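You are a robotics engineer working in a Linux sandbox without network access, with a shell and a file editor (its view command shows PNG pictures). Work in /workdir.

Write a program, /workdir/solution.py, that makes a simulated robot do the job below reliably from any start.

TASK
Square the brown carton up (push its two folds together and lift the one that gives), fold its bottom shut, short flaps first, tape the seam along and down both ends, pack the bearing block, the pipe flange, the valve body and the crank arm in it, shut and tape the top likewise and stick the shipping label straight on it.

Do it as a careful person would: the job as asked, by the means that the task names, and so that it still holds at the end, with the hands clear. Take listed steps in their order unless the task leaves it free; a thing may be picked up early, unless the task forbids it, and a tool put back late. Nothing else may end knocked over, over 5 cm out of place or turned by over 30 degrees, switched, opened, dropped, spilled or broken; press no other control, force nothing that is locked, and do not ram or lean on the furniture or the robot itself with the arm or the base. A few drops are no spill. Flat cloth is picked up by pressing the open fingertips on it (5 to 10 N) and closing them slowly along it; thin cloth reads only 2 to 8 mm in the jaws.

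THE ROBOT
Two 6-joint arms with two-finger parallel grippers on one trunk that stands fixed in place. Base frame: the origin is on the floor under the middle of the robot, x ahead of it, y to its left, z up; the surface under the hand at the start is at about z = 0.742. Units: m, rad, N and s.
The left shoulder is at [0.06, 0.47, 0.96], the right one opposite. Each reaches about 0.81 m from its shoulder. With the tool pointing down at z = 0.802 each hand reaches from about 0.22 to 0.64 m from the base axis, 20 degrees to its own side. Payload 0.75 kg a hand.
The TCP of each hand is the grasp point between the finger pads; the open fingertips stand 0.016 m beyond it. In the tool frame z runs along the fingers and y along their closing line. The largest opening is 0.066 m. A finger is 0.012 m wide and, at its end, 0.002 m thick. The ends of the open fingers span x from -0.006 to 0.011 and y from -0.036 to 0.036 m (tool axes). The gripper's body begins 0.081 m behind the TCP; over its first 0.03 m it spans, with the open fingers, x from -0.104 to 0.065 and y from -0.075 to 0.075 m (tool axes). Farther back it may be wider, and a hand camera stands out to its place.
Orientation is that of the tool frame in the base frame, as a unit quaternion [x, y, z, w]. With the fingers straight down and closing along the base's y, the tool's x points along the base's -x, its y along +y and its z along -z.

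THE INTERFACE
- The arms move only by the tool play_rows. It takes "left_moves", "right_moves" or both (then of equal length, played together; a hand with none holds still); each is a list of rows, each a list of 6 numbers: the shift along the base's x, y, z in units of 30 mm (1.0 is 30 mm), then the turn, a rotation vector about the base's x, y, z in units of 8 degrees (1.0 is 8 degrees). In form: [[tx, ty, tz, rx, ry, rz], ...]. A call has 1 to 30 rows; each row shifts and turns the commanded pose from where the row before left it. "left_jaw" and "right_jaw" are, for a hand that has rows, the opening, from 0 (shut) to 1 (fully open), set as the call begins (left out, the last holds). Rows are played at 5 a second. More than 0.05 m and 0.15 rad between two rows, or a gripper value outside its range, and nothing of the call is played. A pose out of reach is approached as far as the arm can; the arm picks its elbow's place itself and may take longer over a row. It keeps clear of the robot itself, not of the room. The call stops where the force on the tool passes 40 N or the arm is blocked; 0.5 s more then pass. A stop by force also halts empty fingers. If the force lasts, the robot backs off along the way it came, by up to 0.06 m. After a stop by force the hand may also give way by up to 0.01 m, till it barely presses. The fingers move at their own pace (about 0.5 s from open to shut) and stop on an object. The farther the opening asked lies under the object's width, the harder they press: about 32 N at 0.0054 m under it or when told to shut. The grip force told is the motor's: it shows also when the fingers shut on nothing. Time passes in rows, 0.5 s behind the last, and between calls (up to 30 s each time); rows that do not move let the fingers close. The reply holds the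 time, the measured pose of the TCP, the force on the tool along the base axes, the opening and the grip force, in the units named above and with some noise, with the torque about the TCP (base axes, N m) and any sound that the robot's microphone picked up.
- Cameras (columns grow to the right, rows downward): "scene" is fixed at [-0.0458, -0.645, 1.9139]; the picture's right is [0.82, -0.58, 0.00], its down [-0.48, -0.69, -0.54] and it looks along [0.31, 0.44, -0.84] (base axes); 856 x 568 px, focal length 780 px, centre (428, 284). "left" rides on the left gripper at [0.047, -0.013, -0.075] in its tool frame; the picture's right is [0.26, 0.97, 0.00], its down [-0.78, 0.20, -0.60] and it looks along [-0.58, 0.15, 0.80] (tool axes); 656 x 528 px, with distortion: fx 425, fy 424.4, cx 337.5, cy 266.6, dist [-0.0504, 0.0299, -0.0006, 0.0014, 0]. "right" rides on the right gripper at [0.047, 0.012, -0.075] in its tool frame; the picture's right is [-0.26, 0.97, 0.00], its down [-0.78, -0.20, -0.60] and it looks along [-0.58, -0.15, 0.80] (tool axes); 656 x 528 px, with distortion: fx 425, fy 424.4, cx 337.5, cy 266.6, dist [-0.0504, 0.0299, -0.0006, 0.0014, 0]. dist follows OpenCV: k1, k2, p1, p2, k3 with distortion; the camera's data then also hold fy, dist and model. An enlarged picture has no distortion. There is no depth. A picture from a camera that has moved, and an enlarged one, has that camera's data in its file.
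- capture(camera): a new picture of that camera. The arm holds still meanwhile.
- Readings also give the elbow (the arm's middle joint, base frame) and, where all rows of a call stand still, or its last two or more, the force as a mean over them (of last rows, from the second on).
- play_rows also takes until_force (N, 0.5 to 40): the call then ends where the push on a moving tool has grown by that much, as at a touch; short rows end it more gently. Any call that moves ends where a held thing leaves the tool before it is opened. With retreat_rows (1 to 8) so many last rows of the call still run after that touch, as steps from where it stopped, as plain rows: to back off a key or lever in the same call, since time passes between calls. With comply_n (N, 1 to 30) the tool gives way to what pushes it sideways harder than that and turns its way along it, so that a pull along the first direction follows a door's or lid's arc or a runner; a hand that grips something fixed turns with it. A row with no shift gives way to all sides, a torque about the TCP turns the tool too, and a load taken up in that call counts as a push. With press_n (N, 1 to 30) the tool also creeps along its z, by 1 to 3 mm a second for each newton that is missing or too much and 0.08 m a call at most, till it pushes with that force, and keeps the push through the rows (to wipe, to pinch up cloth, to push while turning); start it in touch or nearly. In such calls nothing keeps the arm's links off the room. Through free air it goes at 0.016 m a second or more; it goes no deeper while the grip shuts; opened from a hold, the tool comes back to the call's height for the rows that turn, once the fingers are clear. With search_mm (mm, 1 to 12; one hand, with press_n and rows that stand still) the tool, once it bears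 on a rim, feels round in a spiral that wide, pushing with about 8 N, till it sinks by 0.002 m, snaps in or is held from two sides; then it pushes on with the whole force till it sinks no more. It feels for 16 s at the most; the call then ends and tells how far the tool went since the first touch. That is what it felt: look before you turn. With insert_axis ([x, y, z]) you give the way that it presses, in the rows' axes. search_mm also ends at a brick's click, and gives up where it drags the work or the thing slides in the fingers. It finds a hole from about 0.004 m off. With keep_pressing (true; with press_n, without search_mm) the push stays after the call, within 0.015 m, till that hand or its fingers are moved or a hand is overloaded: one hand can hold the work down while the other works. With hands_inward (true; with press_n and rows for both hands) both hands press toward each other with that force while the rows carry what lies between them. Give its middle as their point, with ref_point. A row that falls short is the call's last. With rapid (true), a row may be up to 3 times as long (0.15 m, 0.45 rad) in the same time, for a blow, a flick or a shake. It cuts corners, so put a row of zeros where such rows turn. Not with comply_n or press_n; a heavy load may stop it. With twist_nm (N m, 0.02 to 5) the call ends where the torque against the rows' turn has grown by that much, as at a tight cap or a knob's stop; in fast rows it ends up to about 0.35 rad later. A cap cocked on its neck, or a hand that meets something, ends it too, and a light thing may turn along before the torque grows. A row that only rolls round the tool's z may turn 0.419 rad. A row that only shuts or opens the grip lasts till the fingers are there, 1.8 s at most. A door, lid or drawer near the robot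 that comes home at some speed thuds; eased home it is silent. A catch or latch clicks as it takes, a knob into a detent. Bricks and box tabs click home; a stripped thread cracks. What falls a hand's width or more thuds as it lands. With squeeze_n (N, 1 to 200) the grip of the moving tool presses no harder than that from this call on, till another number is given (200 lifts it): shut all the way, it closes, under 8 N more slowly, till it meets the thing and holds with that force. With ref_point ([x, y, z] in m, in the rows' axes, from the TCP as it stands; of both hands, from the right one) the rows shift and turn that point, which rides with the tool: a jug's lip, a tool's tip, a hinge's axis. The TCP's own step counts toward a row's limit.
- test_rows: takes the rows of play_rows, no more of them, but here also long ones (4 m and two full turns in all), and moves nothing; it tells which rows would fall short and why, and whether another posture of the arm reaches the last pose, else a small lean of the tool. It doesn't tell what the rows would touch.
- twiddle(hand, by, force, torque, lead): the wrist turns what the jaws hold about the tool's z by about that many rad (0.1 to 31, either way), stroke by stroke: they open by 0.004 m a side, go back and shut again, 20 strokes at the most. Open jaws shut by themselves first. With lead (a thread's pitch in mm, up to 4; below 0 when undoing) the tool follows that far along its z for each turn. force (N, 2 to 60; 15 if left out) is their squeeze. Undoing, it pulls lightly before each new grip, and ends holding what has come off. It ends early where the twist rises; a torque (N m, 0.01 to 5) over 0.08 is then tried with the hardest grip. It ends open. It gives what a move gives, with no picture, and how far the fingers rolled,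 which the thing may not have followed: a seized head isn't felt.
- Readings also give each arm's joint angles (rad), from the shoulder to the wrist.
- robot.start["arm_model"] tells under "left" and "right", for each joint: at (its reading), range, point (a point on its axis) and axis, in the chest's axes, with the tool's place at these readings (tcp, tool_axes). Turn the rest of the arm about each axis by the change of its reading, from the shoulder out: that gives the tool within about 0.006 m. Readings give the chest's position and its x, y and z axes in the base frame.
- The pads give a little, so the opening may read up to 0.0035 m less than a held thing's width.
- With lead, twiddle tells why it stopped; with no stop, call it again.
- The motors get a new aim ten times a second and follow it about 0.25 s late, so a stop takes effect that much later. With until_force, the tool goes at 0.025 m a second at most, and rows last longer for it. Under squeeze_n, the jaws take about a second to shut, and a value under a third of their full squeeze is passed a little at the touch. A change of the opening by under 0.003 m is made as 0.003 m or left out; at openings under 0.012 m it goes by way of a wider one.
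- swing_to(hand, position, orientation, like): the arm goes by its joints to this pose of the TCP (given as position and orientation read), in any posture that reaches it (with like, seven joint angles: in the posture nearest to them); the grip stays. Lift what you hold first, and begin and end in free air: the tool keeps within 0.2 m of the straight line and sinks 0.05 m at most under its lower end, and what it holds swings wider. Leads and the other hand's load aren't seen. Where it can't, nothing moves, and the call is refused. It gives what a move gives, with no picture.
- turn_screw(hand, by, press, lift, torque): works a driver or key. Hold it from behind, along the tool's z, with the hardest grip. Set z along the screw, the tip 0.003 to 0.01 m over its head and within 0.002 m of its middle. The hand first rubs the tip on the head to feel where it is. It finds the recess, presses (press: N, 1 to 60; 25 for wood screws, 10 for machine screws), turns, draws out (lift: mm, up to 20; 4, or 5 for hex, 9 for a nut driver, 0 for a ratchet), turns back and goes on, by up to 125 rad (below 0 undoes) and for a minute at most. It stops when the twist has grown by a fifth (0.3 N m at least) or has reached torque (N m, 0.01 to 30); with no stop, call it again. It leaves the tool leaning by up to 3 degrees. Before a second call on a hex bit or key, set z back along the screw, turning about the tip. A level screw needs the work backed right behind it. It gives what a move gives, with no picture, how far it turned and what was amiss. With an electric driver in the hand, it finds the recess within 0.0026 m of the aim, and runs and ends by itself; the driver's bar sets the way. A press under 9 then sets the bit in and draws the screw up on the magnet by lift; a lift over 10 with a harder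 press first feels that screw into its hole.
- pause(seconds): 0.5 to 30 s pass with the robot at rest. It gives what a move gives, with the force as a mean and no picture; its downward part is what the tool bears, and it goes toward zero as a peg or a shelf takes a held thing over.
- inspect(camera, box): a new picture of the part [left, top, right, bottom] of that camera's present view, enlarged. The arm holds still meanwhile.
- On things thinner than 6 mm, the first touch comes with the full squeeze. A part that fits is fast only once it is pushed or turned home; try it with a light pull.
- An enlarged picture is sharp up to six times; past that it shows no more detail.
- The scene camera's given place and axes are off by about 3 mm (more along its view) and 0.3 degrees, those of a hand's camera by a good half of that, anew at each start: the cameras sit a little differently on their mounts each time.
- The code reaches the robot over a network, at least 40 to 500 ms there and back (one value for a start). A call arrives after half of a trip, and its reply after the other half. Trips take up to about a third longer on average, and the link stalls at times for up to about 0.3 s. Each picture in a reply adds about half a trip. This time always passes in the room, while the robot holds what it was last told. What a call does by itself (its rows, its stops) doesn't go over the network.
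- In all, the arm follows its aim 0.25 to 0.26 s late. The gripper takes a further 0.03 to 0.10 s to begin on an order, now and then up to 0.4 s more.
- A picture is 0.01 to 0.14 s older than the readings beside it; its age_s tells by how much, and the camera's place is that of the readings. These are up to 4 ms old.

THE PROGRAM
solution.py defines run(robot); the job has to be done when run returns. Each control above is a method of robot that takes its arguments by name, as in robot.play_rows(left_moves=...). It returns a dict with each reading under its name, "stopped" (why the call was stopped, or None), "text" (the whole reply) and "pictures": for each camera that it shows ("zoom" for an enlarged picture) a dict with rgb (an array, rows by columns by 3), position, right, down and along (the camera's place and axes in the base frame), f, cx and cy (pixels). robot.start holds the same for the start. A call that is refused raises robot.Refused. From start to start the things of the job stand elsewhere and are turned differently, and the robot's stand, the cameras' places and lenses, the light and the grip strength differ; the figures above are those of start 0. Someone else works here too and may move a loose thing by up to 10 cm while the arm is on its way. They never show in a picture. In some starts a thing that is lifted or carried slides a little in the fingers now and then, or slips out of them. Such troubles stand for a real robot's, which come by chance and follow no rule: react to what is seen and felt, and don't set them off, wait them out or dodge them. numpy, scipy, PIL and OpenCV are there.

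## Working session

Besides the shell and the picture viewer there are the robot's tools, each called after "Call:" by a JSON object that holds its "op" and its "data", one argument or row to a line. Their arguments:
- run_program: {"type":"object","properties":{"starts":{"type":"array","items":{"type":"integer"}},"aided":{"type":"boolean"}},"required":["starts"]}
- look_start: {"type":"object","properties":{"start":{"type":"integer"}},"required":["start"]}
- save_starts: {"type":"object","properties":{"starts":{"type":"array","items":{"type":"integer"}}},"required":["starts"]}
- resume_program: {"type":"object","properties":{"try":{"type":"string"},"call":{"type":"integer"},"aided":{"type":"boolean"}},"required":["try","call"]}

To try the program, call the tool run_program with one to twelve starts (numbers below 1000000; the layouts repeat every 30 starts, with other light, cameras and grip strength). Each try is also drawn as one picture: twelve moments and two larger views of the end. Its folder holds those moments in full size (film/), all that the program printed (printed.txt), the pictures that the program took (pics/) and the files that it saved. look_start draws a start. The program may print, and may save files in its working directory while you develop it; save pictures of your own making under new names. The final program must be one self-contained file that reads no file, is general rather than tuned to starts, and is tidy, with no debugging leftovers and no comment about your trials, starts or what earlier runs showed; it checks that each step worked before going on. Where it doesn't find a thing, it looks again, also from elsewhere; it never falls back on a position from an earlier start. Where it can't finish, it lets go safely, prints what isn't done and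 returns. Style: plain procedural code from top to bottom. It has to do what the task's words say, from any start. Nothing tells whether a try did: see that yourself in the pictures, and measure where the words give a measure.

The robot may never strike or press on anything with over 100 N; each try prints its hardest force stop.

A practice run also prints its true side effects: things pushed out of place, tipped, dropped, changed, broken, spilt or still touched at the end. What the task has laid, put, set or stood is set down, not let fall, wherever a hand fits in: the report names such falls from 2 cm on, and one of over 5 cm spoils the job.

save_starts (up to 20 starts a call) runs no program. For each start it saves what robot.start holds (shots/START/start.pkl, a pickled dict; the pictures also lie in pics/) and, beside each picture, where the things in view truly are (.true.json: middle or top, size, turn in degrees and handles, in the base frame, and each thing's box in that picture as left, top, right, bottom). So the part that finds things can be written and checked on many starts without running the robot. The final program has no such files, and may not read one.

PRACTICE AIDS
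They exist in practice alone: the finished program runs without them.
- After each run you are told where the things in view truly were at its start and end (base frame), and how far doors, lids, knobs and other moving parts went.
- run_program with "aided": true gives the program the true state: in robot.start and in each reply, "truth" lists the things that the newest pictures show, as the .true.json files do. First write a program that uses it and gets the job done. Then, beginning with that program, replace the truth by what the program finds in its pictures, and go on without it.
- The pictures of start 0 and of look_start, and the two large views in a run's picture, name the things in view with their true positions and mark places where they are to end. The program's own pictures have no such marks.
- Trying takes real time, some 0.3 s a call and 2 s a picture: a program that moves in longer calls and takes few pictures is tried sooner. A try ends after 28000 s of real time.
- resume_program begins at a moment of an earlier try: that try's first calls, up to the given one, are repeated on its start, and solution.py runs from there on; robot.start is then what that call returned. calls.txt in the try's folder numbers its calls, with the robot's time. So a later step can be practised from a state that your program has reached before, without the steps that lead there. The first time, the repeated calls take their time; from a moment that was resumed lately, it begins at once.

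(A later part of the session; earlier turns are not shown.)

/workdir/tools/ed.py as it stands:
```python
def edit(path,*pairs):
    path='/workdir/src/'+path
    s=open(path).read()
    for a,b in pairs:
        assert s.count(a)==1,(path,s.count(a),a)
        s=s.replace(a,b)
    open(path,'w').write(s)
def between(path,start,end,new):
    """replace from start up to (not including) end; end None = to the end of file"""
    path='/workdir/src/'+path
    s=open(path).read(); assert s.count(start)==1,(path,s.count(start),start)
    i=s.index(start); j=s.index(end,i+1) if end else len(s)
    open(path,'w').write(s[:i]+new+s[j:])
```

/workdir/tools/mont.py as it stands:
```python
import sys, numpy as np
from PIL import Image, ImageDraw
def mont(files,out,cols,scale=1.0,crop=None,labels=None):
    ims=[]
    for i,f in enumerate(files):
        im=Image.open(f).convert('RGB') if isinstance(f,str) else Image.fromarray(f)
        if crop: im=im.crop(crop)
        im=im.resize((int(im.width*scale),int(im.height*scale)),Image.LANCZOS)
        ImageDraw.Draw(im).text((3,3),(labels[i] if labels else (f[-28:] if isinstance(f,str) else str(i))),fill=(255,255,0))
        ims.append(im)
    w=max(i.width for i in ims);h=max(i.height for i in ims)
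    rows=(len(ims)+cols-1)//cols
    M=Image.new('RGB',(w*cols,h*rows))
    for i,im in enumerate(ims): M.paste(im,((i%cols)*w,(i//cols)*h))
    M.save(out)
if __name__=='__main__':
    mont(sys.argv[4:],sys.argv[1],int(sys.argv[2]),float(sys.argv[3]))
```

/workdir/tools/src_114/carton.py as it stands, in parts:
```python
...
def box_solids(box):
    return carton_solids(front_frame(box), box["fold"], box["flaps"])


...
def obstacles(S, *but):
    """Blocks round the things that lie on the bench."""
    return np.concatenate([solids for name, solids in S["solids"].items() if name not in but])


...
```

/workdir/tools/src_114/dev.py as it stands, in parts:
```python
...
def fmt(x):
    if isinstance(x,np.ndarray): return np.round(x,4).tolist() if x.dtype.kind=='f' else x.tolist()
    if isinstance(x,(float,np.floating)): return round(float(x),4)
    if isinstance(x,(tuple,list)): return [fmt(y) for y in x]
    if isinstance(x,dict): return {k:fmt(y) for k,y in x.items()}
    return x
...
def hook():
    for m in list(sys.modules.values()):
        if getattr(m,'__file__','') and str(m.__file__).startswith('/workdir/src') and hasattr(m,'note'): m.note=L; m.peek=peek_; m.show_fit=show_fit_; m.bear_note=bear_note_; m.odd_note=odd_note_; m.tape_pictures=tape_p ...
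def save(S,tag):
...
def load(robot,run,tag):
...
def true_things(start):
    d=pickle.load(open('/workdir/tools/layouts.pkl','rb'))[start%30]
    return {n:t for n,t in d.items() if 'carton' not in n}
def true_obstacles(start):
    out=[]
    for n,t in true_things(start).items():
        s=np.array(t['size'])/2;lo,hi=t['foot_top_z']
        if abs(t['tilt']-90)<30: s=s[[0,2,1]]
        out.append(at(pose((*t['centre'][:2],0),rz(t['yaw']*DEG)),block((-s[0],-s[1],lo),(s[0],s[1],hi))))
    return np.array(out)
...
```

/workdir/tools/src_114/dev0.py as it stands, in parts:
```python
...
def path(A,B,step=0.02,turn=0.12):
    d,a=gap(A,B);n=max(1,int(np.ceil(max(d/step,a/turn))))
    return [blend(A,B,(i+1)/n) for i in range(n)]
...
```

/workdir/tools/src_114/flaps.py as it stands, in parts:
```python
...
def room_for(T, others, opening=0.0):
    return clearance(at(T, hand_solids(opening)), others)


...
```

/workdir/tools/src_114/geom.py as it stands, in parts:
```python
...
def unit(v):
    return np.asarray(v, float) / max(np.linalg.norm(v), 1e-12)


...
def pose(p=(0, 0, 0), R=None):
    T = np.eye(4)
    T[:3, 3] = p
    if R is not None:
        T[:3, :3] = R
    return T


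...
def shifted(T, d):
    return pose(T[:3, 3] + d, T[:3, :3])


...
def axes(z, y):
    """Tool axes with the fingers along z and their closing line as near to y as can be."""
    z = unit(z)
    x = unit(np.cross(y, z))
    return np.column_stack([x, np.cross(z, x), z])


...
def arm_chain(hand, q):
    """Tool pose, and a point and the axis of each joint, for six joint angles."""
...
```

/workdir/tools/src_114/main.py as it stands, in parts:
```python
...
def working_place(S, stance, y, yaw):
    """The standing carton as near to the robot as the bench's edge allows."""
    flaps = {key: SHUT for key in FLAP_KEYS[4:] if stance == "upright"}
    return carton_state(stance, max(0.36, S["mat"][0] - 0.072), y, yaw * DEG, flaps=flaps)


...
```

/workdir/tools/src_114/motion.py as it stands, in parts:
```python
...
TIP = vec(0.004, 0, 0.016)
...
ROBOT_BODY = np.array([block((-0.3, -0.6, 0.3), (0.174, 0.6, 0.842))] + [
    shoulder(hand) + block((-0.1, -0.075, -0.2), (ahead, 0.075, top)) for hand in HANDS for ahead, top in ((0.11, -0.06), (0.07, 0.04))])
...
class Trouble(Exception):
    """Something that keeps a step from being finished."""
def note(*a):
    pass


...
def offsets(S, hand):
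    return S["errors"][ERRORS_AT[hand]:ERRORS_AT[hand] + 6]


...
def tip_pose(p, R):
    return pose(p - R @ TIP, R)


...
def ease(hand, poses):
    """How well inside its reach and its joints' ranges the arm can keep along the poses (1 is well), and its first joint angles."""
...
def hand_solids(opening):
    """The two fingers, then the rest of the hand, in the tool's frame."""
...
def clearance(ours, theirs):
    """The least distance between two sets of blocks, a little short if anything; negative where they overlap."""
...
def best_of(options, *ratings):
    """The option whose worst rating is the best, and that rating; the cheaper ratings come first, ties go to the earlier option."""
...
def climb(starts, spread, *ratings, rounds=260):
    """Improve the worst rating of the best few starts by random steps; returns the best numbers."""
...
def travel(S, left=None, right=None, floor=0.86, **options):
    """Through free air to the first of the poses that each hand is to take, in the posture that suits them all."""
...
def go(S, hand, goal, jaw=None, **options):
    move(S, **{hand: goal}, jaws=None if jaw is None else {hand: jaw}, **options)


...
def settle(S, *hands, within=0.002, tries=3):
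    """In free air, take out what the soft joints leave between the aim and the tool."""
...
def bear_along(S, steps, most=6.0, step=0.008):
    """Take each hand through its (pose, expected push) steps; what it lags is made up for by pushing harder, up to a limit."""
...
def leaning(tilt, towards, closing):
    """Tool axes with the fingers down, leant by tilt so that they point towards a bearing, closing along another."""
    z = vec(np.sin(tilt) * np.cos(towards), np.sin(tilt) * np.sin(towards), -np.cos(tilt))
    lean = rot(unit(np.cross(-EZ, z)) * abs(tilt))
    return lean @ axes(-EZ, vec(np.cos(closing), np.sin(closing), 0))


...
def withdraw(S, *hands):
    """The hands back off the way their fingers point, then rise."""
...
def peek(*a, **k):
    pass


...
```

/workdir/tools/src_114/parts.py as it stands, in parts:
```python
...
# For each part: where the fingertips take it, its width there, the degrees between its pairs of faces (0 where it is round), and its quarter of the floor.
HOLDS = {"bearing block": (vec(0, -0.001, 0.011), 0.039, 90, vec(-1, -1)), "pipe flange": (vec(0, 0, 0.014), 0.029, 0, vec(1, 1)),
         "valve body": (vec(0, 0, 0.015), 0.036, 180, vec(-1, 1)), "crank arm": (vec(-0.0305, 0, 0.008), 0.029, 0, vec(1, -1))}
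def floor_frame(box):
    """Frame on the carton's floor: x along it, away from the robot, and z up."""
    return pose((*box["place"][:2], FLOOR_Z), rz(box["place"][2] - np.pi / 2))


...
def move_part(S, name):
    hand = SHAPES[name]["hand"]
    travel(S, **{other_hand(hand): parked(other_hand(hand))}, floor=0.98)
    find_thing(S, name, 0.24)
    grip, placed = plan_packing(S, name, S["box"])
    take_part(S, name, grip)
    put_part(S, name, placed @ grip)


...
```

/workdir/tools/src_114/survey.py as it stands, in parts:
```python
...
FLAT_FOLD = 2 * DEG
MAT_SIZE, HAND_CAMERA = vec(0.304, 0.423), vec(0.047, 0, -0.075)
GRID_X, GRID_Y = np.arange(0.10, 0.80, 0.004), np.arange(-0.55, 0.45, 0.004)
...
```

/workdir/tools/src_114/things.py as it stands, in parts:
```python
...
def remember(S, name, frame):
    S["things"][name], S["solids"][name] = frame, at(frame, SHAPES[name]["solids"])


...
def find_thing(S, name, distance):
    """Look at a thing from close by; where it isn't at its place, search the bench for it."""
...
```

View /tmp/m.png

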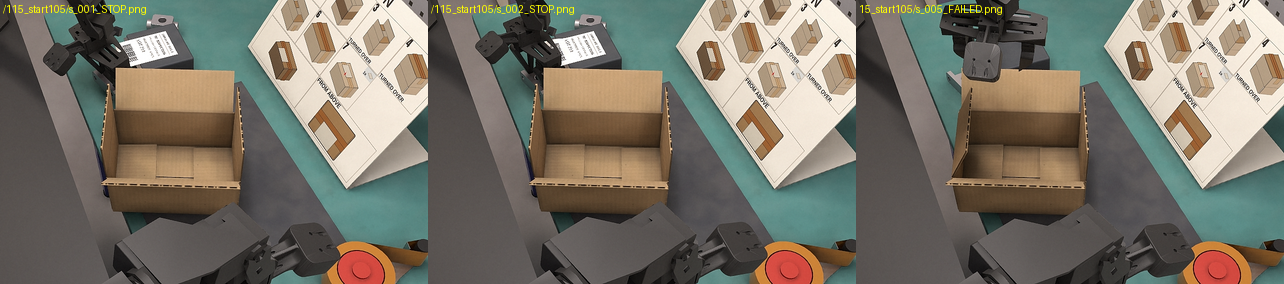

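```bash
cd /workdir && grep "^stopped\|^pack plan\|^still" runs/115_start105/log.txt | cut -c1-260; cat > /tmp/p.py <<'EOF'
import sys,re; sys.path[:0]=['/workdir/src','/workdir/tools']
from main import *
from dev import *
S=load(None,'115_start105','open')
T=true_things(105)
for n,t in T.items(): print(n,t['centre'],t['size'],t['yaw'],t['foot_top_z'])
names='f1 root1 f2 root2 body cam bracket wrist'.split()
names='f+ f- root+ root- body cam bracket wrist'.split()
for l in open('runs/115_start105/log.txt'):
    if l.startswith('stopped'):
        d=eval(l[l.index('[['):])[0]; q=np.array(d[3])*DEG
        P=arm_chain('left',q+offsets(S,'left'))[0]; print('tip',at(P,TIP).round(4),d[1],'x',P[:3,0].round(2),'z',P[:3,2].round(2))
        H=at(P,hand_solids(0.054))
        for n,sol in (('feeder',S['solids']['label'][:1]),('label',S['solids']['label'][1:]),('part',S['solids']['bearing block']),('carton',box_solids(S['box']))):
            print('  ',n,{k:round(clearance(h[None],sol)*1000) for k,h in zip(names,H)})
EOF
python3 /tmp/p.py
```

```text
still there tape gun 0.9405 [0.0077, 0.0087]
pack plan bearing block [90.0, 5.2292] [-0.0422, -0.024] [181.7425, -16.4864, 4.9916] [0.014, -0.1862, 3.3091, 3.7695, 3.6252, -0.3056] [1.9785, 1.9243] [-0.2032, 3.4898, -0.4782, -0.301]
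still there bearing block 0.5464 [0.0001, 0.0301]
stopped stopped in row 1 (left hand): the force on the tool passed its limit a [['left', [0.3267, 0.2569, 0.7596], [0.3666, 2.4718, -8.5797], [41.3103, 20.1108, 125.7069, -7.7922, 33.0024, -118.3731], [1.0, -1.1, 3.1]]]
pack plan bearing block [90.0, -3.6147] [-0.0472, -0.0251] [-4.3644, -7.1705, 8.8261] [0.527, 0.0517, 2.7587, 3.4266, 3.907, 1.154] [1.9764, 0.9526] [-0.9393, 2.753, -0.9391, 0.3342]
still there bearing block 0.4235 [0.0004, 0.0022]
stopped stopped in row 3 (left hand): the force on the tool passed its limit a [['left', [0.3231, 0.2521, 0.7638], [4.0738, 6.9048, -12.8296], [37.185, 21.0848, 121.9827, 6.4744, 39.5914, -136.9942], [-3.4, -0.3, 3.5]]]
pack plan bearing block [90.0, -3.659] [-0.0449, -0.0259] [-0.264, -7.0337, 6.0114] [0.5374, 0.7037, 2.9115, 3.4989, 3.8992, 1.6824] [1.9764, 1.1942] [-0.9499, 2.9349, -0.9427, 0.3373]
still there bearing block 0.4513 [0.001, 0.0022]
stopped stopped in row 1 (left hand): the force on the tool passed its limit a [['left', [0.3136, -0.0331, 0.8027], [-6.9296, 8.8567, -25.6364], [59.473, 51.91, 54.0872, 8.0787, 75.6877, 117.6855], [0.0, 1.2, 3.2]]]
pack plan bearing block [0.0, 2.3304] [-0.0484, -0.0303] [1.3931, -11.9128, 4.7912] [1.2663, 1.0614, 2.3858, 2.9785, 4.1311, 0.7878] [1.877, 2.2133] [0.8193, 2.6117, -0.8822, 0.8]
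still there bearing block 0.8984 [0.0009, 0.0028]
stopped stopped in row 1 (left hand): the force on the tool passed its limit a [['left', [0.3212, 0.2558, 0.7596], [1.0691, 1.1132, -8.6218], [37.2996, 19.7097, 125.8788, 3.3805, 33.5753, 136.0775], [-2.2, 0.2, 3.2]]]
bearing block [0.323, 0.258, 0.754] [0.084, 0.028, 0.041] 107.0 [0.739, 0.768]
pipe flange [0.304, -0.331, 0.756] [0.076, 0.044, 0.032] 169.0 [0.74, 0.772]
crank arm [0.332, -0.436, 0.752] [0.09, 0.029, 0.024] 93.0 [0.74, 0.764]
shipping label [0.405, 0.26, 0.815] [0.076, 0.114, 0.0] -92.0 [0.814, 0.816]
label feeder [0.431, 0.259, 0.777] [0.12, 0.118, 0.075] -92.0 [0.74, 0.815]
leaflet [0.739, 0.044, 0.873] [0.42, 0.193, 0.265] -90.0 [0.74, 1.005]
tip [0.3262 0.2572 0.7592] [0.3267, 0.2569, 0.7596] x [0.95 0.31 0.1 ] z [ 0.09  0.03 -1.  ]
   feeder {'f+': 12, 'f-': 38, 'root+': 13, 'root-': 38, 'body': 42, 'cam': 26, 'bracket': 92, 'wrist': 75}
   label {'f+': -8, 'f-': 14, 'root+': 6, 'root-': 15, 'body': 40, 'cam': 23, 'bracket': 75, 'wrist': 72}
   part {'f+': -1, 'f-': -1, 'root+': 50, 'root-': 50, 'body': 84, 'cam': 72, 'bracket': 91, 'wrist': 116}
   carton {'f+': 90, 'f-': 153, 'root+': 65, 'root-': 132, 'body': 31, 'cam': 99, 'bracket': 72, 'wrist': 66}
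tip [0.3233 0.2523 0.7636] [0.3231, 0.2521, 0.7638] x [ 0.96  0.26 -0.06] z [-0.05 -0.03 -1.  ]
   feeder {'f+': 8, 'f-': 31, 'root+': 10, 'root-': 31, 'body': 43, 'cam': 22, 'bracket': 89, 'wrist': 74}
   label {'f+': -11, 'f-': 7, 'root+': 8, 'root-': 9, 'body': 40, 'cam': 22, 'bracket': 75, 'wrist': 72}
   part {'f+': -1, 'f-': -1, 'root+': 56, 'root-': 56, 'body': 90, 'cam': 73, 'bracket': 99, 'wrist': 122}
   carton {'f+': 84, 'f-': 146, 'root+': 58, 'root-': 130, 'body': 26, 'cam': 103, 'bracket': 72, 'wrist': 66}
tip [ 0.3139 -0.033   0.8024] [0.3136, -0.0331, 0.8027] x [-0.41 -0.91  0.09] z [-0.1  -0.05 -0.99]
   feeder {'f+': 198, 'f-': 210, 'root+': 198, 'root-': 212, 'body': 190, 'cam': 260, 'bracket': 136, 'wrist': 205}
   label {'f+': 210, 'f-': 232, 'root+': 209, 'root-': 234, 'body': 201, 'cam': 273, 'bracket': 151, 'wrist': 220}
   part {'f+': 206, 'f-': 240, 'root+': 192, 'root-': 225, 'body': 210, 'cam': 258, 'bracket': 178, 'wrist': 237}
   carton {'f+': 26, 'f-': 26, 'root+': 23, 'root-': 30, 'body': 3, 'cam': 17, 'bracket': 17, 'wrist': 45}
tip [0.3216 0.2557 0.76  ] [0.3212, 0.2558, 0.7596] x [ 0.27 -0.96  0.04] z [ 0.02 -0.04 -1.  ]
   feeder {'f+': 70, 'f-': -4, 'root+': 70, 'root-': 6, 'body': 38, 'cam': 26, 'bracket': 58, 'wrist': 74}
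   label {'f+': 46, 'f-': -10, 'root+': 46, 'root-': 4, 'body': 38, 'cam': 23, 'bracket': 46, 'wrist': 70}
   part {'f+': 10, 'f-': 1, 'root+': 51, 'root-': 53, 'body': 85, 'cam': 68, 'bracket': 92, 'wrist': 117}
   carton {'f+': 112, 'f-': 129, 'root+': 92, 'root-': 114, 'body': 78, 'cam': 53, 'bracket': 153, 'wrist': 77}
```

```bash
cd /workdir && grep -n "!!" runs/115_start110/log.txt | cut -c1-120; grep -n "== saved" runs/115_start110/log.txt; N=$(grep -n "!!" runs/115_start110/log.txt | head -1 | cut -d: -f1); sed -n "$((N-8)),$((N+48))p" runs/115_start110/log.txt | grep -v "^odd stops so\|^bear" | cut -c1-250; ls runs/115_start110/s_*
```

```text
153:!! trouble the arms were stopped in row 10 (right hand): the held thing left the tool; the commanded pose is now the
165:!! trouble the arms were stopped in row 1 (right hand): the force on the tool passed its limit at 40 N (the readings
578:!! trouble the arms were stopped in row 3 (right hand): the held thing left the tool; the commanded pose is now the 
13:== saved seen call 58 t 96.4
48:== saved square call 98 t 186.0
56:== saved up call 119 t 220.9
116:== saved short1 call 187 t 314.7
403:== saved tape1 call 399 t 631.0
454:== saved over call 427 t 671.9
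508:== saved open call 461 t 721.7
662:== saved packed call 606 t 921.8
722:== saved short2 call 639 t 967.9
1090:== saved tape2 call 864 t 1267.1
1187:== saved label call 960 t 1404.2
carton is bottom up [0.3705, -0.0551] [64.0, 87.7, 87.4, 90.7] 0.89
long [0.402, 0.011, 0.868] 154.0 90 fbf=90 kbf=90 lbf=90 rbf=90
spot tape gun [0.5542, -0.3579, 0.0771] 0.8124 1.0
still there tape gun 0.6579 [0.0009, 0.0128]
raise 0.4283
odd stopped in row 10 (right hand): the held thing left the tool; the commanded pose is now the measured one
stopped stopped in row 10 (right hand): the held thing left the tool; the comm [['right', [0.4877, -0.3745, 0.8506], [-4.8978, 1.6766, 9.3172], [13.9229, 23.3194, 95.7985, -1.6043, 61.0773, -155.5007], [-5.9, -1.2, -1.2]]]
STOP [0.403, 0.01, 0.868] 154.0 90 fbf=89 kbf=89 lbf=90 rbf=90
!! trouble the arms were stopped in row 10 (right hand): the held thing left the tool; the commanded pose is now the measured one
anchor left [1.0, -2.0, 1.0, -1.0, -0.0, 0.0] None
anchor right [1.0, 0.0, 2.0, 0.0, -1.0, -0.0] None
grip [9.121, 0.3321, 3.2912] [0.409, 4.6449, 2.282] 34.331 0.3894
lay 0.2702
nose [0.397, 0.011, 0.868] 154.0 90 fbf=53 kbf=53 lbf=89 rbf=89
laid [-9.6416, 5.2346, -0.5047, 4.2613, 0.963, 11.4621]
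laid [0.397, 0.011, 0.868] 154.0 90 fbf=53 kbf=53 lbf=89 rbf=89
odd stopped in row 1 (right hand): the force on the tool passed its limit at 40 N (the readings are from after the stop); the commanded pose is now the measured one
stopped stopped in row 1 (right hand): the force on the tool passed its limit  [['right', [0.522, -0.3882, 0.7437], [-4.831, 7.9838, 10.492], [10.4851, 39.8206, 90.2981, 0.5157, 50.4203, -166.6161], [-0.2, -0.4, 2.3]]]
STOP [0.397, 0.011, 0.868] 154.0 90 fbf=53 kbf=53 lbf=89 rbf=89
!! trouble the arms were stopped in row 1 (right hand): the force on the tool passed its limit at 40 N (the readings are from after the stop); the commanded pose is now the measured one
anchor left [1.0, -1.0, 1.0, -0.0, -0.0, 0.0] None
anchor right [1.0, 1.0, -3.0, 0.0, 0.0, 0.0] None
spot tape gun [0.565, -0.372, -0.124] 0.8275 1.0
gun off 0.0174 11.0772
shares [0.77, 0.82, 0.78]
shares [0.77, 0.82, 0.77]
shares [0.77, 0.82, 0.77]
carton is bottom up [0.3633, -0.0556] [64.2, 87.7, 55.1, 53.3] 0.8
taped [0.397, 0.011, 0.868] 154.0 90 fbf=53 kbf=53 lbf=89 lw=87 rbf=89
climbed 0.9341
long plan [-45.0, 0.0, 18.5386, -36.356, 192.3571] [0.0403, 0.0062]
above [0.397, 0.011, 0.868] 154.0 90 fbf=53 kbf=53 lbf=89 lw=87 rbf=89
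start [0.402, 0.018, 0.868] 152.0 90 fbf=67 kbf=53 lbf=89 rbf=89
right down [0.402, 0.014, 0.869] 153.0 90 fbf=53 kbf=90 ktf=3 lbf=90 lw=87 rbf=90
runs/115_start110/s_001_STOP.png
runs/115_start110/s_002_STOP.png
runs/115_start110/s_003_STOP.png
runs/115_start110/s_004_end.png
```

```bash
cd /workdir && sed -n "570,600p" runs/115_start110/log.txt | grep -v "^odd stops so\|^bear" | cut -c1-250; python3 tools/mont.py /tmp/m.png 3 0.55 runs/115_start110/s_00[123]*; grep -l "left the tool" runs/*/log.txt; grep -h -A0 "^stopped.*held thing" runs/1[01]*/log.txt | cut -c1-200
```

```text
set down [0.5009, -0.0994, -1.0955] [-0.5009, 0.0994, -3.9045, -2.532, 2.7876, -6.2331] 0.0301
odd stopped in row 3 (right hand): the held thing left the tool; the commanded pose is now the measured one
stopped stopped in row 3 (right hand): the held thing left the tool; the comma [['right', [0.4169, -0.0245, 0.7825], [0.9053, -1.3737, 14.3608], [54.6029, 46.9825, 68.5258, -7.7922, 54.3164, -100.7833], [-0.4, -0.3, 0.4]]]
STOP [0.392, 0.042, 0.795] -28.0 90 ftf=-44 ktf=-41
!! trouble the arms were stopped in row 3 (right hand): the held thing left the tool; the commanded pose is now the measured one
anchor left [-0.0, -0.0, -2.0, 0.0, 0.0, -0.0] None
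anchor right [1.0, 0.0, -7.0, -1.0, 0.0, -0.0] None
shares [0.86]
carton is upright [0.3632, -0.0268] [62.5, 92.4, -41.4, 0.1, -42.6, 0.8] 0.86
over [0.0024, -0.035, 0.3434]
spot pipe flange [0.4192, -0.0268, -0.4073] 0.959 1.0
packed pipe flange [51.2815, 25.8691, 0.0]
spot valve body [0.344, 0.3333, 0.5801] 0.8613 0.9091
climbed 0.8208
pack plan valve body [0.0, -2.9918] [-0.0449, 0.032] [-0.9879, 9.6172, 5.9818] [1.4593, 1.9042, 3.6933, 3.1267, 4.0157, 1.1654] [1.9874, 1.1163] [0.8315, 2.8138, 10.2006, 1.3]
still there valve body 0.6632 [0.0009, 0.0]
runs/098_start1/log.txt
runs/099_start1/log.txt
runs/107_start69/log.txt
runs/115_start110/log.txt
stopped stopped in row 9 (right hand): the held thing left the tool; the comma [['right', [0.433, -0.3597, 0.8477], [-3.4347, -0.5077, 12.2902], [16.6158, 15.1261, 109.6068, 2.1199, 54.2018, -157.5061
--
stopped stopped in row 10 (right hand): the held thing left the tool; the comm [['right', [0.4877, -0.3745, 0.8506], [-4.8978, 1.6766, 9.3172], [13.9229, 23.3194, 95.7985, -1.6043, 61.0773, -155.5007]
--
stopped stopped in row 3 (right hand): the held thing left the tool; the comma [['right', [0.4169, -0.0245, 0.7825], [0.9053, -1.3737, 14.3608], [54.6029, 46.9825, 68.5258, -7.7922, 54.3164, -100.7833
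```

View /tmp/m.png

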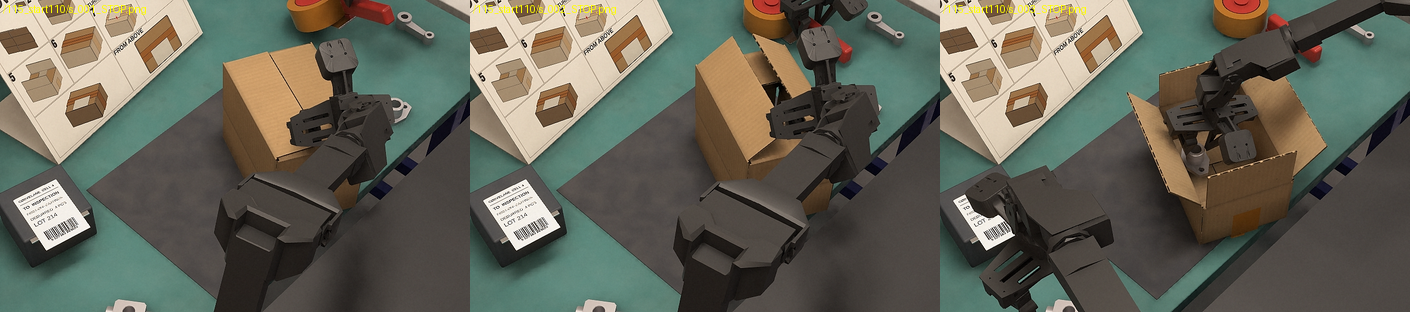

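```bash
cd /workdir && cat > /tmp/e.py <<'EOF'
import sys; sys.path.insert(0,'/workdir/tools')
from ed import *
between('parts.py','def packing_poses','def take_part','''def part_grip(name, twist, pitch, ahead, higher):
    """The tool in a part's frame; a cramped part is taken higher up and off its middle."""
    return tip_pose(HOLDS[name][0] + rz(twist) @ (ahead, 0, higher), rz(twist) @ ry(pitch) @ axes(-EZ, EY))


def packing_poses(name, box, x):
    """The tool in the part's frame and the part in the carton, for the numbers of a grip and a place, turn and tilt."""
    u, v, turn, *tilt = x[4:]
    placed = pose((u, v, 0), rot((*tilt, 0)) @ rz(turn))
    return part_grip(name, *x[:4]), floor_frame(box) @ shifted(placed, -EZ * at(placed, SHAPES[name]["solids"])[..., 2].min())


def taking_ratings(S, name, x):
    """How well the arm reaches the lying part with this grip, and how much room the hand has there."""
    grip, size = part_grip(name, *x[:4]), HOLDS[name][1]
    T, beside = S["things"][name] @ grip, np.concatenate([obstacles(S, name), box_solids(S["box"]), ROBOT_BODY])
    return [1.5 - np.hypot(*x[2:4]) / 0.009, (30 * DEG - abs(x[1])) / 0.12, ease(SHAPES[name]["hand"], [T])[0] / 0.5,
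            room_for(T, beside, size + 0.015) / 0.006, room_for(grip, SHAPES[name]["solids"], size + 0.008) / 0.005 + 0.5]


def plan_packing(S, name, box):
    hand, (_, size, facets, quarter), solids, carton = SHAPES[name]["hand"], HOLDS[name], SHAPES[name]["solids"], box_solids(box)
    inside = np.concatenate([carton[np.ptp(carton[..., 2], axis=1) > 0.02]] + [S["solids"][other] for other in S["packed"]])

    def in_quarter(x):
        corners = at(inv(floor_frame(box)) @ packing_poses(name, box, x)[1], solids).reshape(-1, 3)[:, :2] * quarter
        return [*(corners.min(0) + 0.003) / 0.006, *(vec(LENGTH, WIDTH) / 2 - corners.max(0)) / 0.008, (16 * DEG - np.hypot(*x[7:])) / 0.07]

    def placing(x):
        grip, placed = packing_poses(name, box, x)
        return [ease(hand, [placed @ grip, shifted(placed @ grip, 0.11 * EZ)])[0] / 0.45,
                room_for(placed @ grip, inside, size + 0.008) / 0.007, clearance(at(placed, solids), inside) / 0.007]

    grips = [vec(twist, pitch, *off) for off in ((0, 0), (0, 0.005), (0.004, 0.005), (-0.004, 0.005))
             for twist in np.arange(0, 360, facets or 30) * DEG for pitch in (0, -0.25, 0.25, -0.4, 0.4)]
    scores = np.array([min(taking_ratings(S, name, x)) for x in grips])
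    starts = [vec(*x, *(quarter * (0.046, 0.031)), turn, 0.15 * quarter[1], 0) for turn in (0, np.pi)
              for x, score in zip(grips, scores) if score > min(scores.max(), 1.0) - 0.25]
    x = climb(starts, (0.15 * (facets == 0), 0.08, 0, 0, 0.004, 0.003, 0.08, 0.05, 0.05), in_quarter, lambda x: taking_ratings(S, name, x), placing)
    note("pack plan", name, x[:2] / DEG, x[2:6] * 1000, x[6:] / DEG, np.round(in_quarter(x), 1), np.round(taking_ratings(S, name, x), 1), np.round(placing(x), 1))
    return packing_poses(name, box, x)


''')
EOF
python3 /tmp/e.py && cat > /tmp/p.py <<'EOF'
import sys,time; sys.path[:0]=['/workdir/src','/workdir/tools']
from main import *
from dev import *
import parts,motion
parts.note=motion.note=lambda *a: print(*[fmt(np.round(x,1)) if isinstance(x,np.ndarray) else fmt(x) for x in a],end=' | ')
for run in sys.argv[1:]:
    S=load(None,run,'open')
    for name in PARTS:
        t=time.time();grip,placed=parts.plan_packing(S,name,S['box']);print(round(time.time()-t,1))
        remember(S,name,placed);S['packed'].append(name)
EOF
python3 /tmp/p.py 115_start105 115_start114 115_start97 115_start94 2>&1 | sed 's/pack plan //;s/climbed //'
```

```text
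-0.078 | bearing block [270.0, -25.9] [4.0, 5.0, -51.2, -34.6] [-2.9, -0.4, 12.3] [1.0, 2.4, 2.3, 2.3, 0.9] [0.8, 0.6, 2.0, 0.1, -0.1] [2.1, 1.0, 2.2] | 2.1
0.7876 | pipe flange [180.3, 1.9] [4.0, 5.0, 44.7, 31.7] [0.1, 9.6, -2.4] [1.6, 2.1, 3.4, 2.8, 1.5] [0.8, 4.1, 2.0, 2.5, 1.6] [2.2, 1.5, 3.2] | 1.1
0.7231 | valve body [180.0, 1.6] [4.0, 5.0, -45.7, 31.8] [172.8, 10.1, 3.8] [1.6, 1.4, 3.4, 2.8, 1.3] [0.8, 4.1, 0.9, 1.5, 1.3] [1.0, 0.9, 2.0] | 0.7
0.9359 | crank arm [178.9, 3.8] [0.0, 5.0, 51.0, -30.7] [1.7, -9.6, 4.6] [1.6, 2.7, 1.6, 3.7, 1.3] [0.9, 3.8, 2.0, 3.7, 1.4] [1.6, 1.3, 1.7] | 1.1
0.5974 | bearing block [90.0, -10.5] [-4.0, 5.0, -48.5, -31.3] [179.1, -8.5, 9.8] [0.9, 1.5, 2.5, 2.7, 0.8] [0.8, 2.8, 0.8, 0.9, 1.2] [0.7, 0.8, 2.6] | 2.0
0.7871 | pipe flange [183.6, 8.1] [4.0, 5.0, 45.1, 29.4] [-2.4, 10.0, 0.2] [1.6, 1.6, 3.3, 3.0, 1.5] [0.8, 3.2, 2.0, 6.5, 1.4] [1.4, 1.3, 3.4] | 1.2
0.5587 | valve body [180.0, -4.7] [4.0, 5.0, -42.4, 33.4] [180.1, 8.6, 3.1] [1.3, 2.2, 4.0, 3.0, 1.7] [0.8, 3.7, 2.0, 5.7, 1.3] [0.8, 0.6, 1.8] | 2.6
0.6861 | crank arm [175.9, 3.1] [0.0, 5.0, 49.0, -30.2] [2.9, -8.6, 2.8] [1.2, 2.8, 1.8, 3.6, 1.7] [0.9, 3.9, 1.7, 1.6, 1.2] [0.7, 0.8, 1.3] | 3.2
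0.4564 | bearing block [180.0, -0.8] [4.0, 5.0, -46.4, -31.1] [182.0, -13.1, 0.4] [1.1, 1.1, 2.8, 2.8, 0.7] [0.8, 4.3, 1.7, 2.4, 0.8] [0.6, 0.5, 2.9] | 1.4
0.7871 | pipe flange [180.2, 5.0] [4.0, 5.0, 45.1, 28.3] [-0.5, 9.9, -2.7] [1.6, 1.5, 3.4, 3.2, 1.4] [0.8, 3.6, 2.0, 6.9, 1.6] [1.3, 1.4, 3.6] | 0.9
0.293 | valve body [0.0, 0.3] [0.0, 0.0, -35.5, 32.8] [0.3, 8.1, -4.1] [0.5, 2.2, 4.6, 3.0, 1.7] [1.5, 4.3, 2.0, 3.1, 1.3] [0.3, 0.4, 0.9] | 2.4
0.6939 | crank arm [176.1, 6.8] [4.0, 5.0, 55.0, -30.4] [1.5, -7.6, 5.0] [2.3, 2.8, 1.1, 3.7, 1.7] [0.8, 3.4, 2.0, 13.1, 1.2] [0.8, 0.9, 1.4] | 2.5
0.7202 | bearing block [180.0, 2.4] [4.0, 5.0, -48.8, -29.8] [179.2, -10.2, 4.8] [1.3, 1.2, 2.4, 3.0, 1.2] [0.8, 4.0, 2.0, 7.9, 0.8] [1.4, 1.1, 2.4] | 0.8
0.7875 | pipe flange [182.8, 2.4] [4.0, 5.0, 48.4, 29.5] [-0.4, 9.2, -3.7] [2.2, 1.7, 3.0, 3.1, 1.5] [0.8, 4.0, 1.9, 2.4, 1.5] [2.2, 1.5, 3.1] | 1.3
0.7107 | valve body [180.0, 8.0] [4.0, 5.0, -39.0, 35.2] [179.0, 10.7, -4.3] [1.1, 2.3, 4.1, 2.7, 1.1] [0.8, 3.2, 2.0, 4.4, 1.3] [1.0, 0.8, 1.9] | 1.5
0.3567 | crank arm [-11.5, 13.3] [4.0, 5.0, 48.0, -31.1] [173.6, -7.5, -10.2] [0.5, 2.9, 2.2, 3.2, 0.8] [0.8, 2.4, 2.0, 1.0, 0.9] [2.0, 0.4, 1.0] | 3.1
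```

```bash
cd /workdir && cat > /tmp/e.py <<'EOF'
import sys; sys.path.insert(0,'/workdir/tools')
from ed import *
between('parts.py','def part_grip','def take_part','''def part_grip(name, twist, pitch):
    return tip_pose(HOLDS[name][0], rz(twist) @ ry(pitch) @ axes(-EZ, EY))


def packing_poses(name, box, x):
    """The tool in the part's frame and the part in the carton, for a twist and pitch of the grip and a place, turn and tilt."""
    twist, pitch, u, v, turn, *tilt = x
    placed = pose((u, v, 0), rot((*tilt, 0)) @ rz(turn))
    return part_grip(name, twist, pitch), floor_frame(box) @ shifted(placed, -EZ * at(placed, SHAPES[name]["solids"])[..., 2].min())


def round_about(S, name):
    return np.concatenate([obstacles(S, name), box_solids(S["box"]), ROBOT_BODY])


def taking_ratings(S, name, twist, pitch):
    """How well the arm reaches the lying part with this grip, and how much room the hand has there."""
    grip, size = part_grip(name, twist, pitch), HOLDS[name][1]
    T = S["things"][name] @ grip
    return [(26 * DEG - abs(pitch)) / 0.1, ease(SHAPES[name]["hand"], [T])[0] / 0.5,
            room_for(T, round_about(S, name), size + 0.015) / 0.006, room_for(grip, SHAPES[name]["solids"], size + 0.008) / 0.005 + 0.5]


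def plan_packing(S, name, box):
    """The grip, the part's frame in the carton, and the worst rating of the grip on the bench."""
    hand, (_, size, facets, quarter), solids, carton = SHAPES[name]["hand"], HOLDS[name], SHAPES[name]["solids"], box_solids(box)
    inside = np.concatenate([carton[np.ptp(carton[..., 2], axis=1) > 0.02]] + [S["solids"][other] for other in S["packed"]])

    def in_quarter(x):
        corners = at(inv(floor_frame(box)) @ packing_poses(name, box, x)[1], solids).reshape(-1, 3)[:, :2] * quarter
        return [*(corners.min(0) + 0.003) / 0.006, *(vec(LENGTH, WIDTH) / 2 - corners.max(0)) / 0.008, (16 * DEG - np.hypot(*x[5:])) / 0.07]

    def placing(x):
        grip, placed = packing_poses(name, box, x)
        return [ease(hand, [placed @ grip, shifted(placed @ grip, 0.11 * EZ)])[0] / 0.45,
                room_for(placed @ grip, inside, size + 0.008) / 0.007, clearance(at(placed, solids), inside) / 0.007]

    scores = {(twist, pitch): min(taking_ratings(S, name, twist, pitch)) for twist in np.arange(0, 360, facets or 30) * DEG for pitch in (0, -0.25, 0.25)}
    starts = [vec(*grip, *(quarter * (0.046, 0.031)), turn, 0.15 * quarter[1], 0) for turn in (0, np.pi)
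              for grip, score in scores.items() if score >= min(0.0, max(scores.values()))]
    x = climb(starts, (0.15 * (facets == 0), 0.08, 0.004, 0.003, 0.08, 0.05, 0.05), in_quarter, lambda x: taking_ratings(S, name, *x[:2]), placing)
    note("pack plan", name, x[:2] / DEG, x[2:4] * 1000, x[4:] / DEG, np.round(in_quarter(x), 1), np.round(taking_ratings(S, name, *x[:2]), 1), np.round(placing(x), 1))
    return *packing_poses(name, box, x), min(taking_ratings(S, name, *x[:2]))


def plan_sliding(S, name):
    """The tool with its shut fingertips on a part's bore, and the shift that takes the part to the freest place nearby."""
    hand, frame, others = SHAPES[name]["hand"], S["things"][name], round_about(S, name)
    solids, bore = S["solids"][name], at(frame, (*HOLDS[name][0][:2], SHAPES[name]["solids"][..., 2].max() - 0.002))
    poses = [tip_pose(bore, leaning(tilt * DEG, towards * DEG, (towards + back) * DEG)) for tilt in (0, 15, 28) for towards in range(0, 360, 30) for back in (0, 180)]
    T = best_of(poses, lambda T: ease(hand, [T])[0] / 0.5, lambda T: room_for(T, others) / 0.012)[0]
    shifts = [length * rz(towards * DEG)[:, 0] for length in (0.035, 0.05, 0.07) for towards in range(0, 360, 20)]
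    shift, _ = best_of(shifts, lambda d: (solids[..., 0].min() + d[0] - S["mat"][0] + BENCH_EDGE) / 0.015, lambda d: ease(hand, [shifted(T, d)])[0] / 0.5,
                       lambda d: min(clearance(solids + s * d, others) / (0.055 * s) for s in (1, 0.5)),
                       lambda d: min(room_for(shifted(T, s * d), others) / 0.008 for s in (1, 0.5)))
    note("slide", name, T[:3, 2], room_for(T, others), shift * 1000, _)
    return T, shift


def slide_part(S, name):
    hand, (T, shift) = SHAPES[name]["hand"], plan_sliding(S, name)
    travel(S, **{hand: shifted(T, -0.07 * T[:3, 2])}, floor=0.84, jaws={hand: 0.0})
    go(S, hand, shifted(T, -0.015 * T[:3, 2]), step=0.015)
    settle(S, hand)
    bear_along(S, {hand: [(shifted(T, s * shift), 3 * s * unit(shift) - 5 * EZ) for s in np.linspace(0, 1, 5)]}, most=2.5, step=0.005)
    peek(S, "slid")
    withdraw(S, hand)
    remember(S, name, shifted(S["things"][name], shift))


''')
edit('parts.py',('''    find_thing(S, name, 0.24)
    grip, placed = plan_packing(S, name, S["box"])
    take_part''','''    for slides in range(3):
        find_thing(S, name, 0.24)
        grip, placed, score = plan_packing(S, name, S["box"])
        if score > 0.3 - 0.15 * slides:
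            break
        slide_part(S, name)
    else:
        raise Trouble("the fingers have no room round the %s" % name)
    take_part'''))
edit('survey.py',('MAT_SIZE, HAND_CAMERA = vec(0.304, 0.423), vec(0.047, 0, -0.075)','MAT_SIZE, BENCH_EDGE, HAND_CAMERA = vec(0.304, 0.423), 0.187, vec(0.047, 0, -0.075)'))
edit('main.py',('max(0.36, S["mat"][0] - 0.072)','max(0.36, S["mat"][0] - BENCH_EDGE + 0.115)'))
EOF
python3 /tmp/e.py && cat > /tmp/p.py <<'EOF'
import sys,time; sys.path[:0]=['/workdir/src','/workdir/tools']
from main import *
from dev import *
import parts,motion
parts.note=motion.note=lambda *a: print(*[fmt(np.round(x,1)) if isinstance(x,np.ndarray) else fmt(x) for x in a],end=' | ')
for run in sys.argv[1:]:
    S=load(None,run,'open');print(run,S['mat'])
    for name in PARTS:
        t=time.time();grip,placed,score=parts.plan_packing(S,name,S['box']);print(round(time.time()-t,1))
        if score<.3:
            T,d=plan_sliding(S,name);remember(S,name,shifted(S['things'][name],d));grip,placed,score=parts.plan_packing(S,name,S['box']);print(round(time.time()-t,1))
        remember(S,name,placed);S['packed'].append(name)
EOF
python3 /tmp/p.py 115_start105 115_start114 115_start97 115_start94 2>&1 | sed 's/pack plan //;s/climbed //'; grep -h "^pack plan" runs/1{03,07,09,15}_*/log.txt | python3 -c "
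import sys,re
for l in sys.stdin:
    g=re.findall(r'\[[^\]]*\]',l); m=min(min(eval(x)) for x in g[3:])
    if m<.4: print(l.split()[2],round(m,2),g[-2:])"
```

```text
115_start105 [ 0.432 -0.05 ]
-0.5169 | bearing block [90.0, 4.9] [-43.6, -26.2] [185.3, -16.3, 5.3] [0.0, 0.0, 3.2, 3.2, -0.3] [3.7, 2.0, -0.5, -0.3] [1.8, -0.3, 3.3] | 1.1
slide bearing block [0.5, 0.0, -0.9] 0.0229 [-17.5, 30.3, 0.0] 0.7112 | -0.0526 | bearing block [90.0, 0.6] [-44.4, -26.7] [181.6, -14.1, 6.8] [0.3, 0.4, 3.0, 3.4, 0.1] [4.4, 2.0, 0.1, 0.0] [1.9, 0.1, 3.2] | 2.2
1.0721 | pipe flange [5.3, 5.3] [48.6, 28.4] [178.5, 9.2, -2.1] [2.2, 1.5, 2.9, 3.2, 1.6] [3.6, 2.0, 5.2, 1.4] [2.2, 1.1, 3.0] | 0.3
0.3969 | valve body [180.0, 11.3] [-37.1, 39.0] [177.8, 11.9, -6.4] [0.8, 2.7, 4.2, 2.1, 0.6] [2.6, 1.3, 1.7, 1.3] [1.0, 0.4, 1.8] | 2.5
0.9976 | crank arm [174.1, 7.3] [53.0, -31.9] [-0.1, -9.5, 6.5] [2.0, 2.8, 1.3, 3.7, 1.1] [3.3, 2.0, 3.8, 1.1] [1.6, 1.1, 1.5] | 0.7
115_start114 [ 0.48  -0.046]
0.4137 | bearing block [90.0, -7.3] [-45.6, -28.2] [179.4, -10.8, 8.3] [0.5, 0.8, 2.9, 3.1, 0.6] [3.3, 0.9, 0.7, 0.6] [0.8, 0.6, 3.0] | 1.1
1.0123 | pipe flange [185.3, 2.5] [47.3, 28.4] [-1.5, 9.2, -4.7] [1.9, 1.4, 3.1, 3.1, 1.4] [4.1, 2.0, 9.3, 1.4] [1.2, 1.0, 3.3] | 0.4
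0.4289 | valve body [0.0, -8.0] [-41.6, 38.4] [1.2, 12.0, 6.6] [0.9, 2.7, 4.1, 2.3, 0.6] [3.1, 2.0, 5.6, 1.3] [0.8, 0.5, 1.9] | 2.9
0.6679 | crank arm [182.9, 6.3] [48.3, -32.6] [-1.7, -8.6, 7.8] [1.2, 2.7, 1.8, 3.7, 1.1] [3.4, 1.4, 1.0, 1.3] [0.7, 0.8, 0.9] | 3.5
115_start97 [ 0.484 -0.05 ]
0.3117 | bearing block [90.0, -15.4] [-45.6, -34.6] [179.8, -9.7, 8.2] [0.5, 2.0, 2.9, 2.4, 0.8] [1.8, 2.0, 1.2, 1.1] [0.4, 0.4, 2.7] | 1.4
1.0231 | pipe flange [185.1, -0.9] [46.4, 28.4] [-3.6, 10.2, -5.4] [1.7, 1.3, 3.1, 3.1, 1.1] [4.4, 1.8, 8.2, 1.4] [1.2, 1.2, 3.3] | 0.3
0.2988 | valve body [180.0, -3.8] [-35.6, 32.1] [181.5, 8.2, -0.7] [0.4, 2.0, 4.7, 3.1, 1.9] [3.9, 2.0, 5.6, 1.3] [0.4, 0.5, 1.0] | 2.7
0.7308 | crank arm [178.8, 11.8] [49.7, -30.6] [-1.0, -7.4, 10.0] [1.5, 2.6, 1.6, 3.9, 0.9] [2.5, 2.0, 13.7, 1.3] [0.8, 0.9, 1.1] | 0.7
115_start94 [0.384 0.002]
0.7753 | bearing block [180.0, 1.7] [-49.4, -29.5] [181.5, -10.6, 5.5] [1.2, 1.1, 2.4, 3.0, 1.0] [4.2, 2.0, 7.7, 0.8] [1.7, 1.1, 2.5] | 0.6
1.064 | pipe flange [185.3, 5.3] [48.6, 28.4] [-1.5, 9.2, -2.1] [2.2, 1.5, 2.9, 3.2, 1.6] [3.6, 1.8, 1.8, 1.4] [2.2, 1.1, 3.0] | 0.3
0.5773 | valve body [0.0, 1.1] [-42.8, 38.1] [-0.2, 12.5, 3.2] [1.3, 2.7, 3.9, 2.4, 0.8] [4.4, 1.9, 6.0, 1.3] [1.2, 0.6, 2.4] | 2.6
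0.2109 | crank arm [329.6, 12.2] [47.9, -35.0] [185.6, -5.4, -13.1] [0.4, 2.9, 2.3, 3.2, 0.5] [2.4, 2.0, 2.3, 0.3] [2.1, 0.3, 0.9] | 2.6
slide crank arm [-0.2, 0.1, -1.0] 0.0149 [17.5, 30.3, 0.0] 1.0 | 0.7863 | crank arm [191.4, -2.6] [46.2, -26.4] [-0.4, -7.8, 7.9] [0.9, 1.9, 2.1, 4.4, 1.2] [4.1, 1.6, 1.0, 0.9] [1.6, 0.9, 1.2] | 3.4
crank 0.06 ['[1.9938, 1.6915]', '[0.1939, 1.1817, 0.2552, 0.0617]']
crank 0.2 ['[0.2295, 0.4763]', '[0.5091, 0.8761, 0.1977, 1.0629]']
crank 0.21 ['[1.9884, 0.2134]', '[0.3177, 1.3335, 10.4287, 1.1024]']
bearing -0.48 ['[1.9785, 1.9243]', '[-0.2032, 3.4898, -0.4782, -0.301]']
bearing -0.94 ['[1.9764, 0.9526]', '[-0.9393, 2.753, -0.9391, 0.3342]']
bearing -0.95 ['[1.9764, 1.1942]', '[-0.9499, 2.9349, -0.9427, 0.3373]']
bearing -0.88 ['[1.877, 2.2133]', '[0.8193, 2.6117, -0.8822, 0.8]']
crank 0.2 ['[1.1964, 1.2915]', '[0.302, 1.1407, 0.2871, 0.7287]']
valve 0.11 ['[1.9769, 0.11]', '[0.1405, 1.3974, 3.2957, 1.3]']
```

```bash
cd /workdir && cat > /tmp/e.py <<'EOF'
import sys; sys.path.insert(0,'/workdir/tools')
from ed import *
between('parts.py','def round_about','def plan_packing','''def round_about(S, name):
    return np.concatenate([obstacles(S, name), box_solids(S["box"]), ROBOT_BODY])


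def taking_ratings(name, frame, others, twist, pitch):
    """How much room the hand has with this grip on the lying part, and how well the arm reaches it."""
    grip, size = part_grip(name, twist, pitch), HOLDS[name][1]
    return [room_for(frame @ grip, others, size + 0.015) / 0.006, room_for(grip, SHAPES[name]["solids"], size + 0.008) / 0.005 + 0.5,
            ease(SHAPES[name]["hand"], [frame @ grip])[0] / 0.5, (26 * DEG - abs(pitch)) / 0.1]


def rated_grips(name, frame, others, degrees):
    return {(twist, pitch): min(taking_ratings(name, frame, others, twist, pitch))
            for twist in np.arange(0, 360, HOLDS[name][2] or degrees) * DEG for pitch in (0, -0.25, 0.25)}


''')
edit('parts.py',
('''    """The grip, the part's frame in the carton, and the worst rating of the grip on the bench."""
''','''    """The grip and the part's frame in the carton."""
'''),
('''for other in S["packed"]])

    def in_quarter''','''for other in S["packed"]])
    frame, others = S["things"][name], round_about(S, name)

    def in_quarter'''),
('''    scores = {(twist, pitch): min(taking_ratings(S, name, twist, pitch)) for twist in np.arange(0, 360, facets or 30) * DEG for pitch in (0, -0.25, 0.25)}
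''','''    scores = rated_grips(name, frame, others, 30)
'''),
('lambda x: taking_ratings(S, name, *x[:2]), placing)','lambda x: taking_ratings(name, frame, others, *x[:2]), placing)'),
('np.round(taking_ratings(S, name, *x[:2]), 1)','np.round(taking_ratings(name, frame, others, *x[:2]), 1)'),
('    return *packing_poses(name, box, x), min(taking_ratings(S, name, *x[:2]))','    return packing_poses(name, box, x)'),
('''                       lambda d: min(clearance(solids + s * d, others) / (0.055 * s) for s in (1, 0.5)),
                       lambda d: min(room_for(shifted(T, s * d), others) / 0.008 for s in (1, 0.5)))''',
'''                       lambda d: min(min(clearance(solids + s * d, others), room_for(shifted(T, s * d), others)) / 0.01 for s in (1, 0.5)),
                       lambda d: sorted(rated_grips(name, shifted(frame, d), others, 60).values())[-3] / 0.8)'''),
('''        grip, placed, score = plan_packing(S, name, S["box"])
        if score > 0.3 - 0.15 * slides:''','''        grip, placed = plan_packing(S, name, S["box"])
        if room_for(S["things"][name] @ grip, round_about(S, name), HOLDS[name][1] + 0.015) > 0.001 * (1 - slides):'''))
EOF
python3 /tmp/e.py && cat > /tmp/p.py <<'EOF'
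import sys,time; sys.path[:0]=['/workdir/src','/workdir/tools']
from main import *
from dev import *
import parts,motion
parts.note=motion.note=lambda *a: print(*[fmt(np.round(x,1)) if isinstance(x,np.ndarray) else fmt(x) for x in a],end=' | ')
for run in sys.argv[1:]:
    S=load(None,run,'open');print(run,S['mat'])
    for name in PARTS:
        t=time.time();grip,placed=parts.plan_packing(S,name,S['box']);print(round(time.time()-t,1))
        if room_for(S["things"][name] @ grip, round_about(S, name), HOLDS[name][1] + 0.015)<.001:
            T,d=plan_sliding(S,name);remember(S,name,shifted(S['things'][name],d));grip,placed=parts.plan_packing(S,name,S['box']);print(round(time.time()-t,1))
        remember(S,name,placed);S['packed'].append(name)
EOF
python3 /tmp/p.py 115_start105 2>&1 | sed 's/pack plan //;s/climbed //'; python3 /tmp/p.py $(ls runs | grep "^1\(07\|09\|15\)_" | while read r; do [ -f runs/$r/state_open.pkl ] && echo $r; done) > /tmp/plans.txt 2>&1; grep -c . /tmp/plans.txt; grep -B2 slide /tmp/plans.txt | cut -c1-250; grep "^climbed" /tmp/plans.txt | awk '{print $2}' | sort -n | head -12 | tr '\n' ' '
```

```text
115_start105 [ 0.432 -0.05 ]
-0.5169 | bearing block [90.0, 4.9] [-43.6, -26.2] [185.3, -16.3, 5.3] [0.0, 0.0, 3.2, 3.2, -0.3] [-0.5, -0.3, 2.0, 3.7] [1.8, -0.3, 3.3] | 1.0
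slide bearing block [0.5, 0.0, -0.9] 0.0229 [-12.2, 68.9, 0.0] 0.129 | 0.7713 | bearing block [0.0, 7.6] [-47.3, -31.0] [1.7, -12.0, -0.4] [1.4, 1.1, 2.5, 2.9, 1.0] [1.2, 0.8, 1.7, 3.2] [1.7, 1.0, 2.7] | 2.2
1.0018 | pipe flange [185.3, 1.6] [48.8, 28.4] [-3.6, 9.2, -6.2] [2.1, 1.3, 2.9, 3.0, 1.2] [1.8, 1.4, 1.9, 4.3] [2.2, 1.0, 3.0] | 0.3
0.5947 | valve body [180.0, 5.7] [-43.6, 36.3] [181.0, 12.0, -3.8] [1.8, 2.4, 3.5, 2.6, 0.8] [1.2, 1.3, 1.0, 3.5] [1.6, 0.6, 2.5] | 2.3
0.9321 | crank arm [175.6, 7.3] [49.7, -30.9] [-0.5, -8.5, 8.1] [1.5, 2.6, 1.7, 3.8, 1.1] [3.4, 1.2, 2.0, 3.3] [1.7, 1.0, 1.7] | 0.6
136
115_start105 [ 0.432 -0.05 ]
climbed -0.5169 | pack plan bearing block [90.0, 4.9] [-43.6, -26.2] [185.3, -16.3, 5.3] [0.0, 0.0, 3.2, 3.2, -0.3] [-0.5, -0.3, 2.0, 3.7] [1.8, -0.3, 3.3] | 1.3
slide bearing block [0.5, 0.0, -0.9] 0.0229 [-12.2, 68.9, 0.0] 0.129 | climbed 0.7713 | pack plan bearing block [0.0, 7.6] [-47.3, -31.0] [1.7, -12.0, -0.4] [1.4, 1.1, 2.5, 2.9, 1.0] [1.2, 0.8, 1.7, 3.2] [1.7, 1.0, 2.7] | 2.7
-0.5169 0.1063 0.2109 0.227 0.2876 0.2988 0.3117 0.3661 0.3797 0.411 0.4137 0.4166 
```

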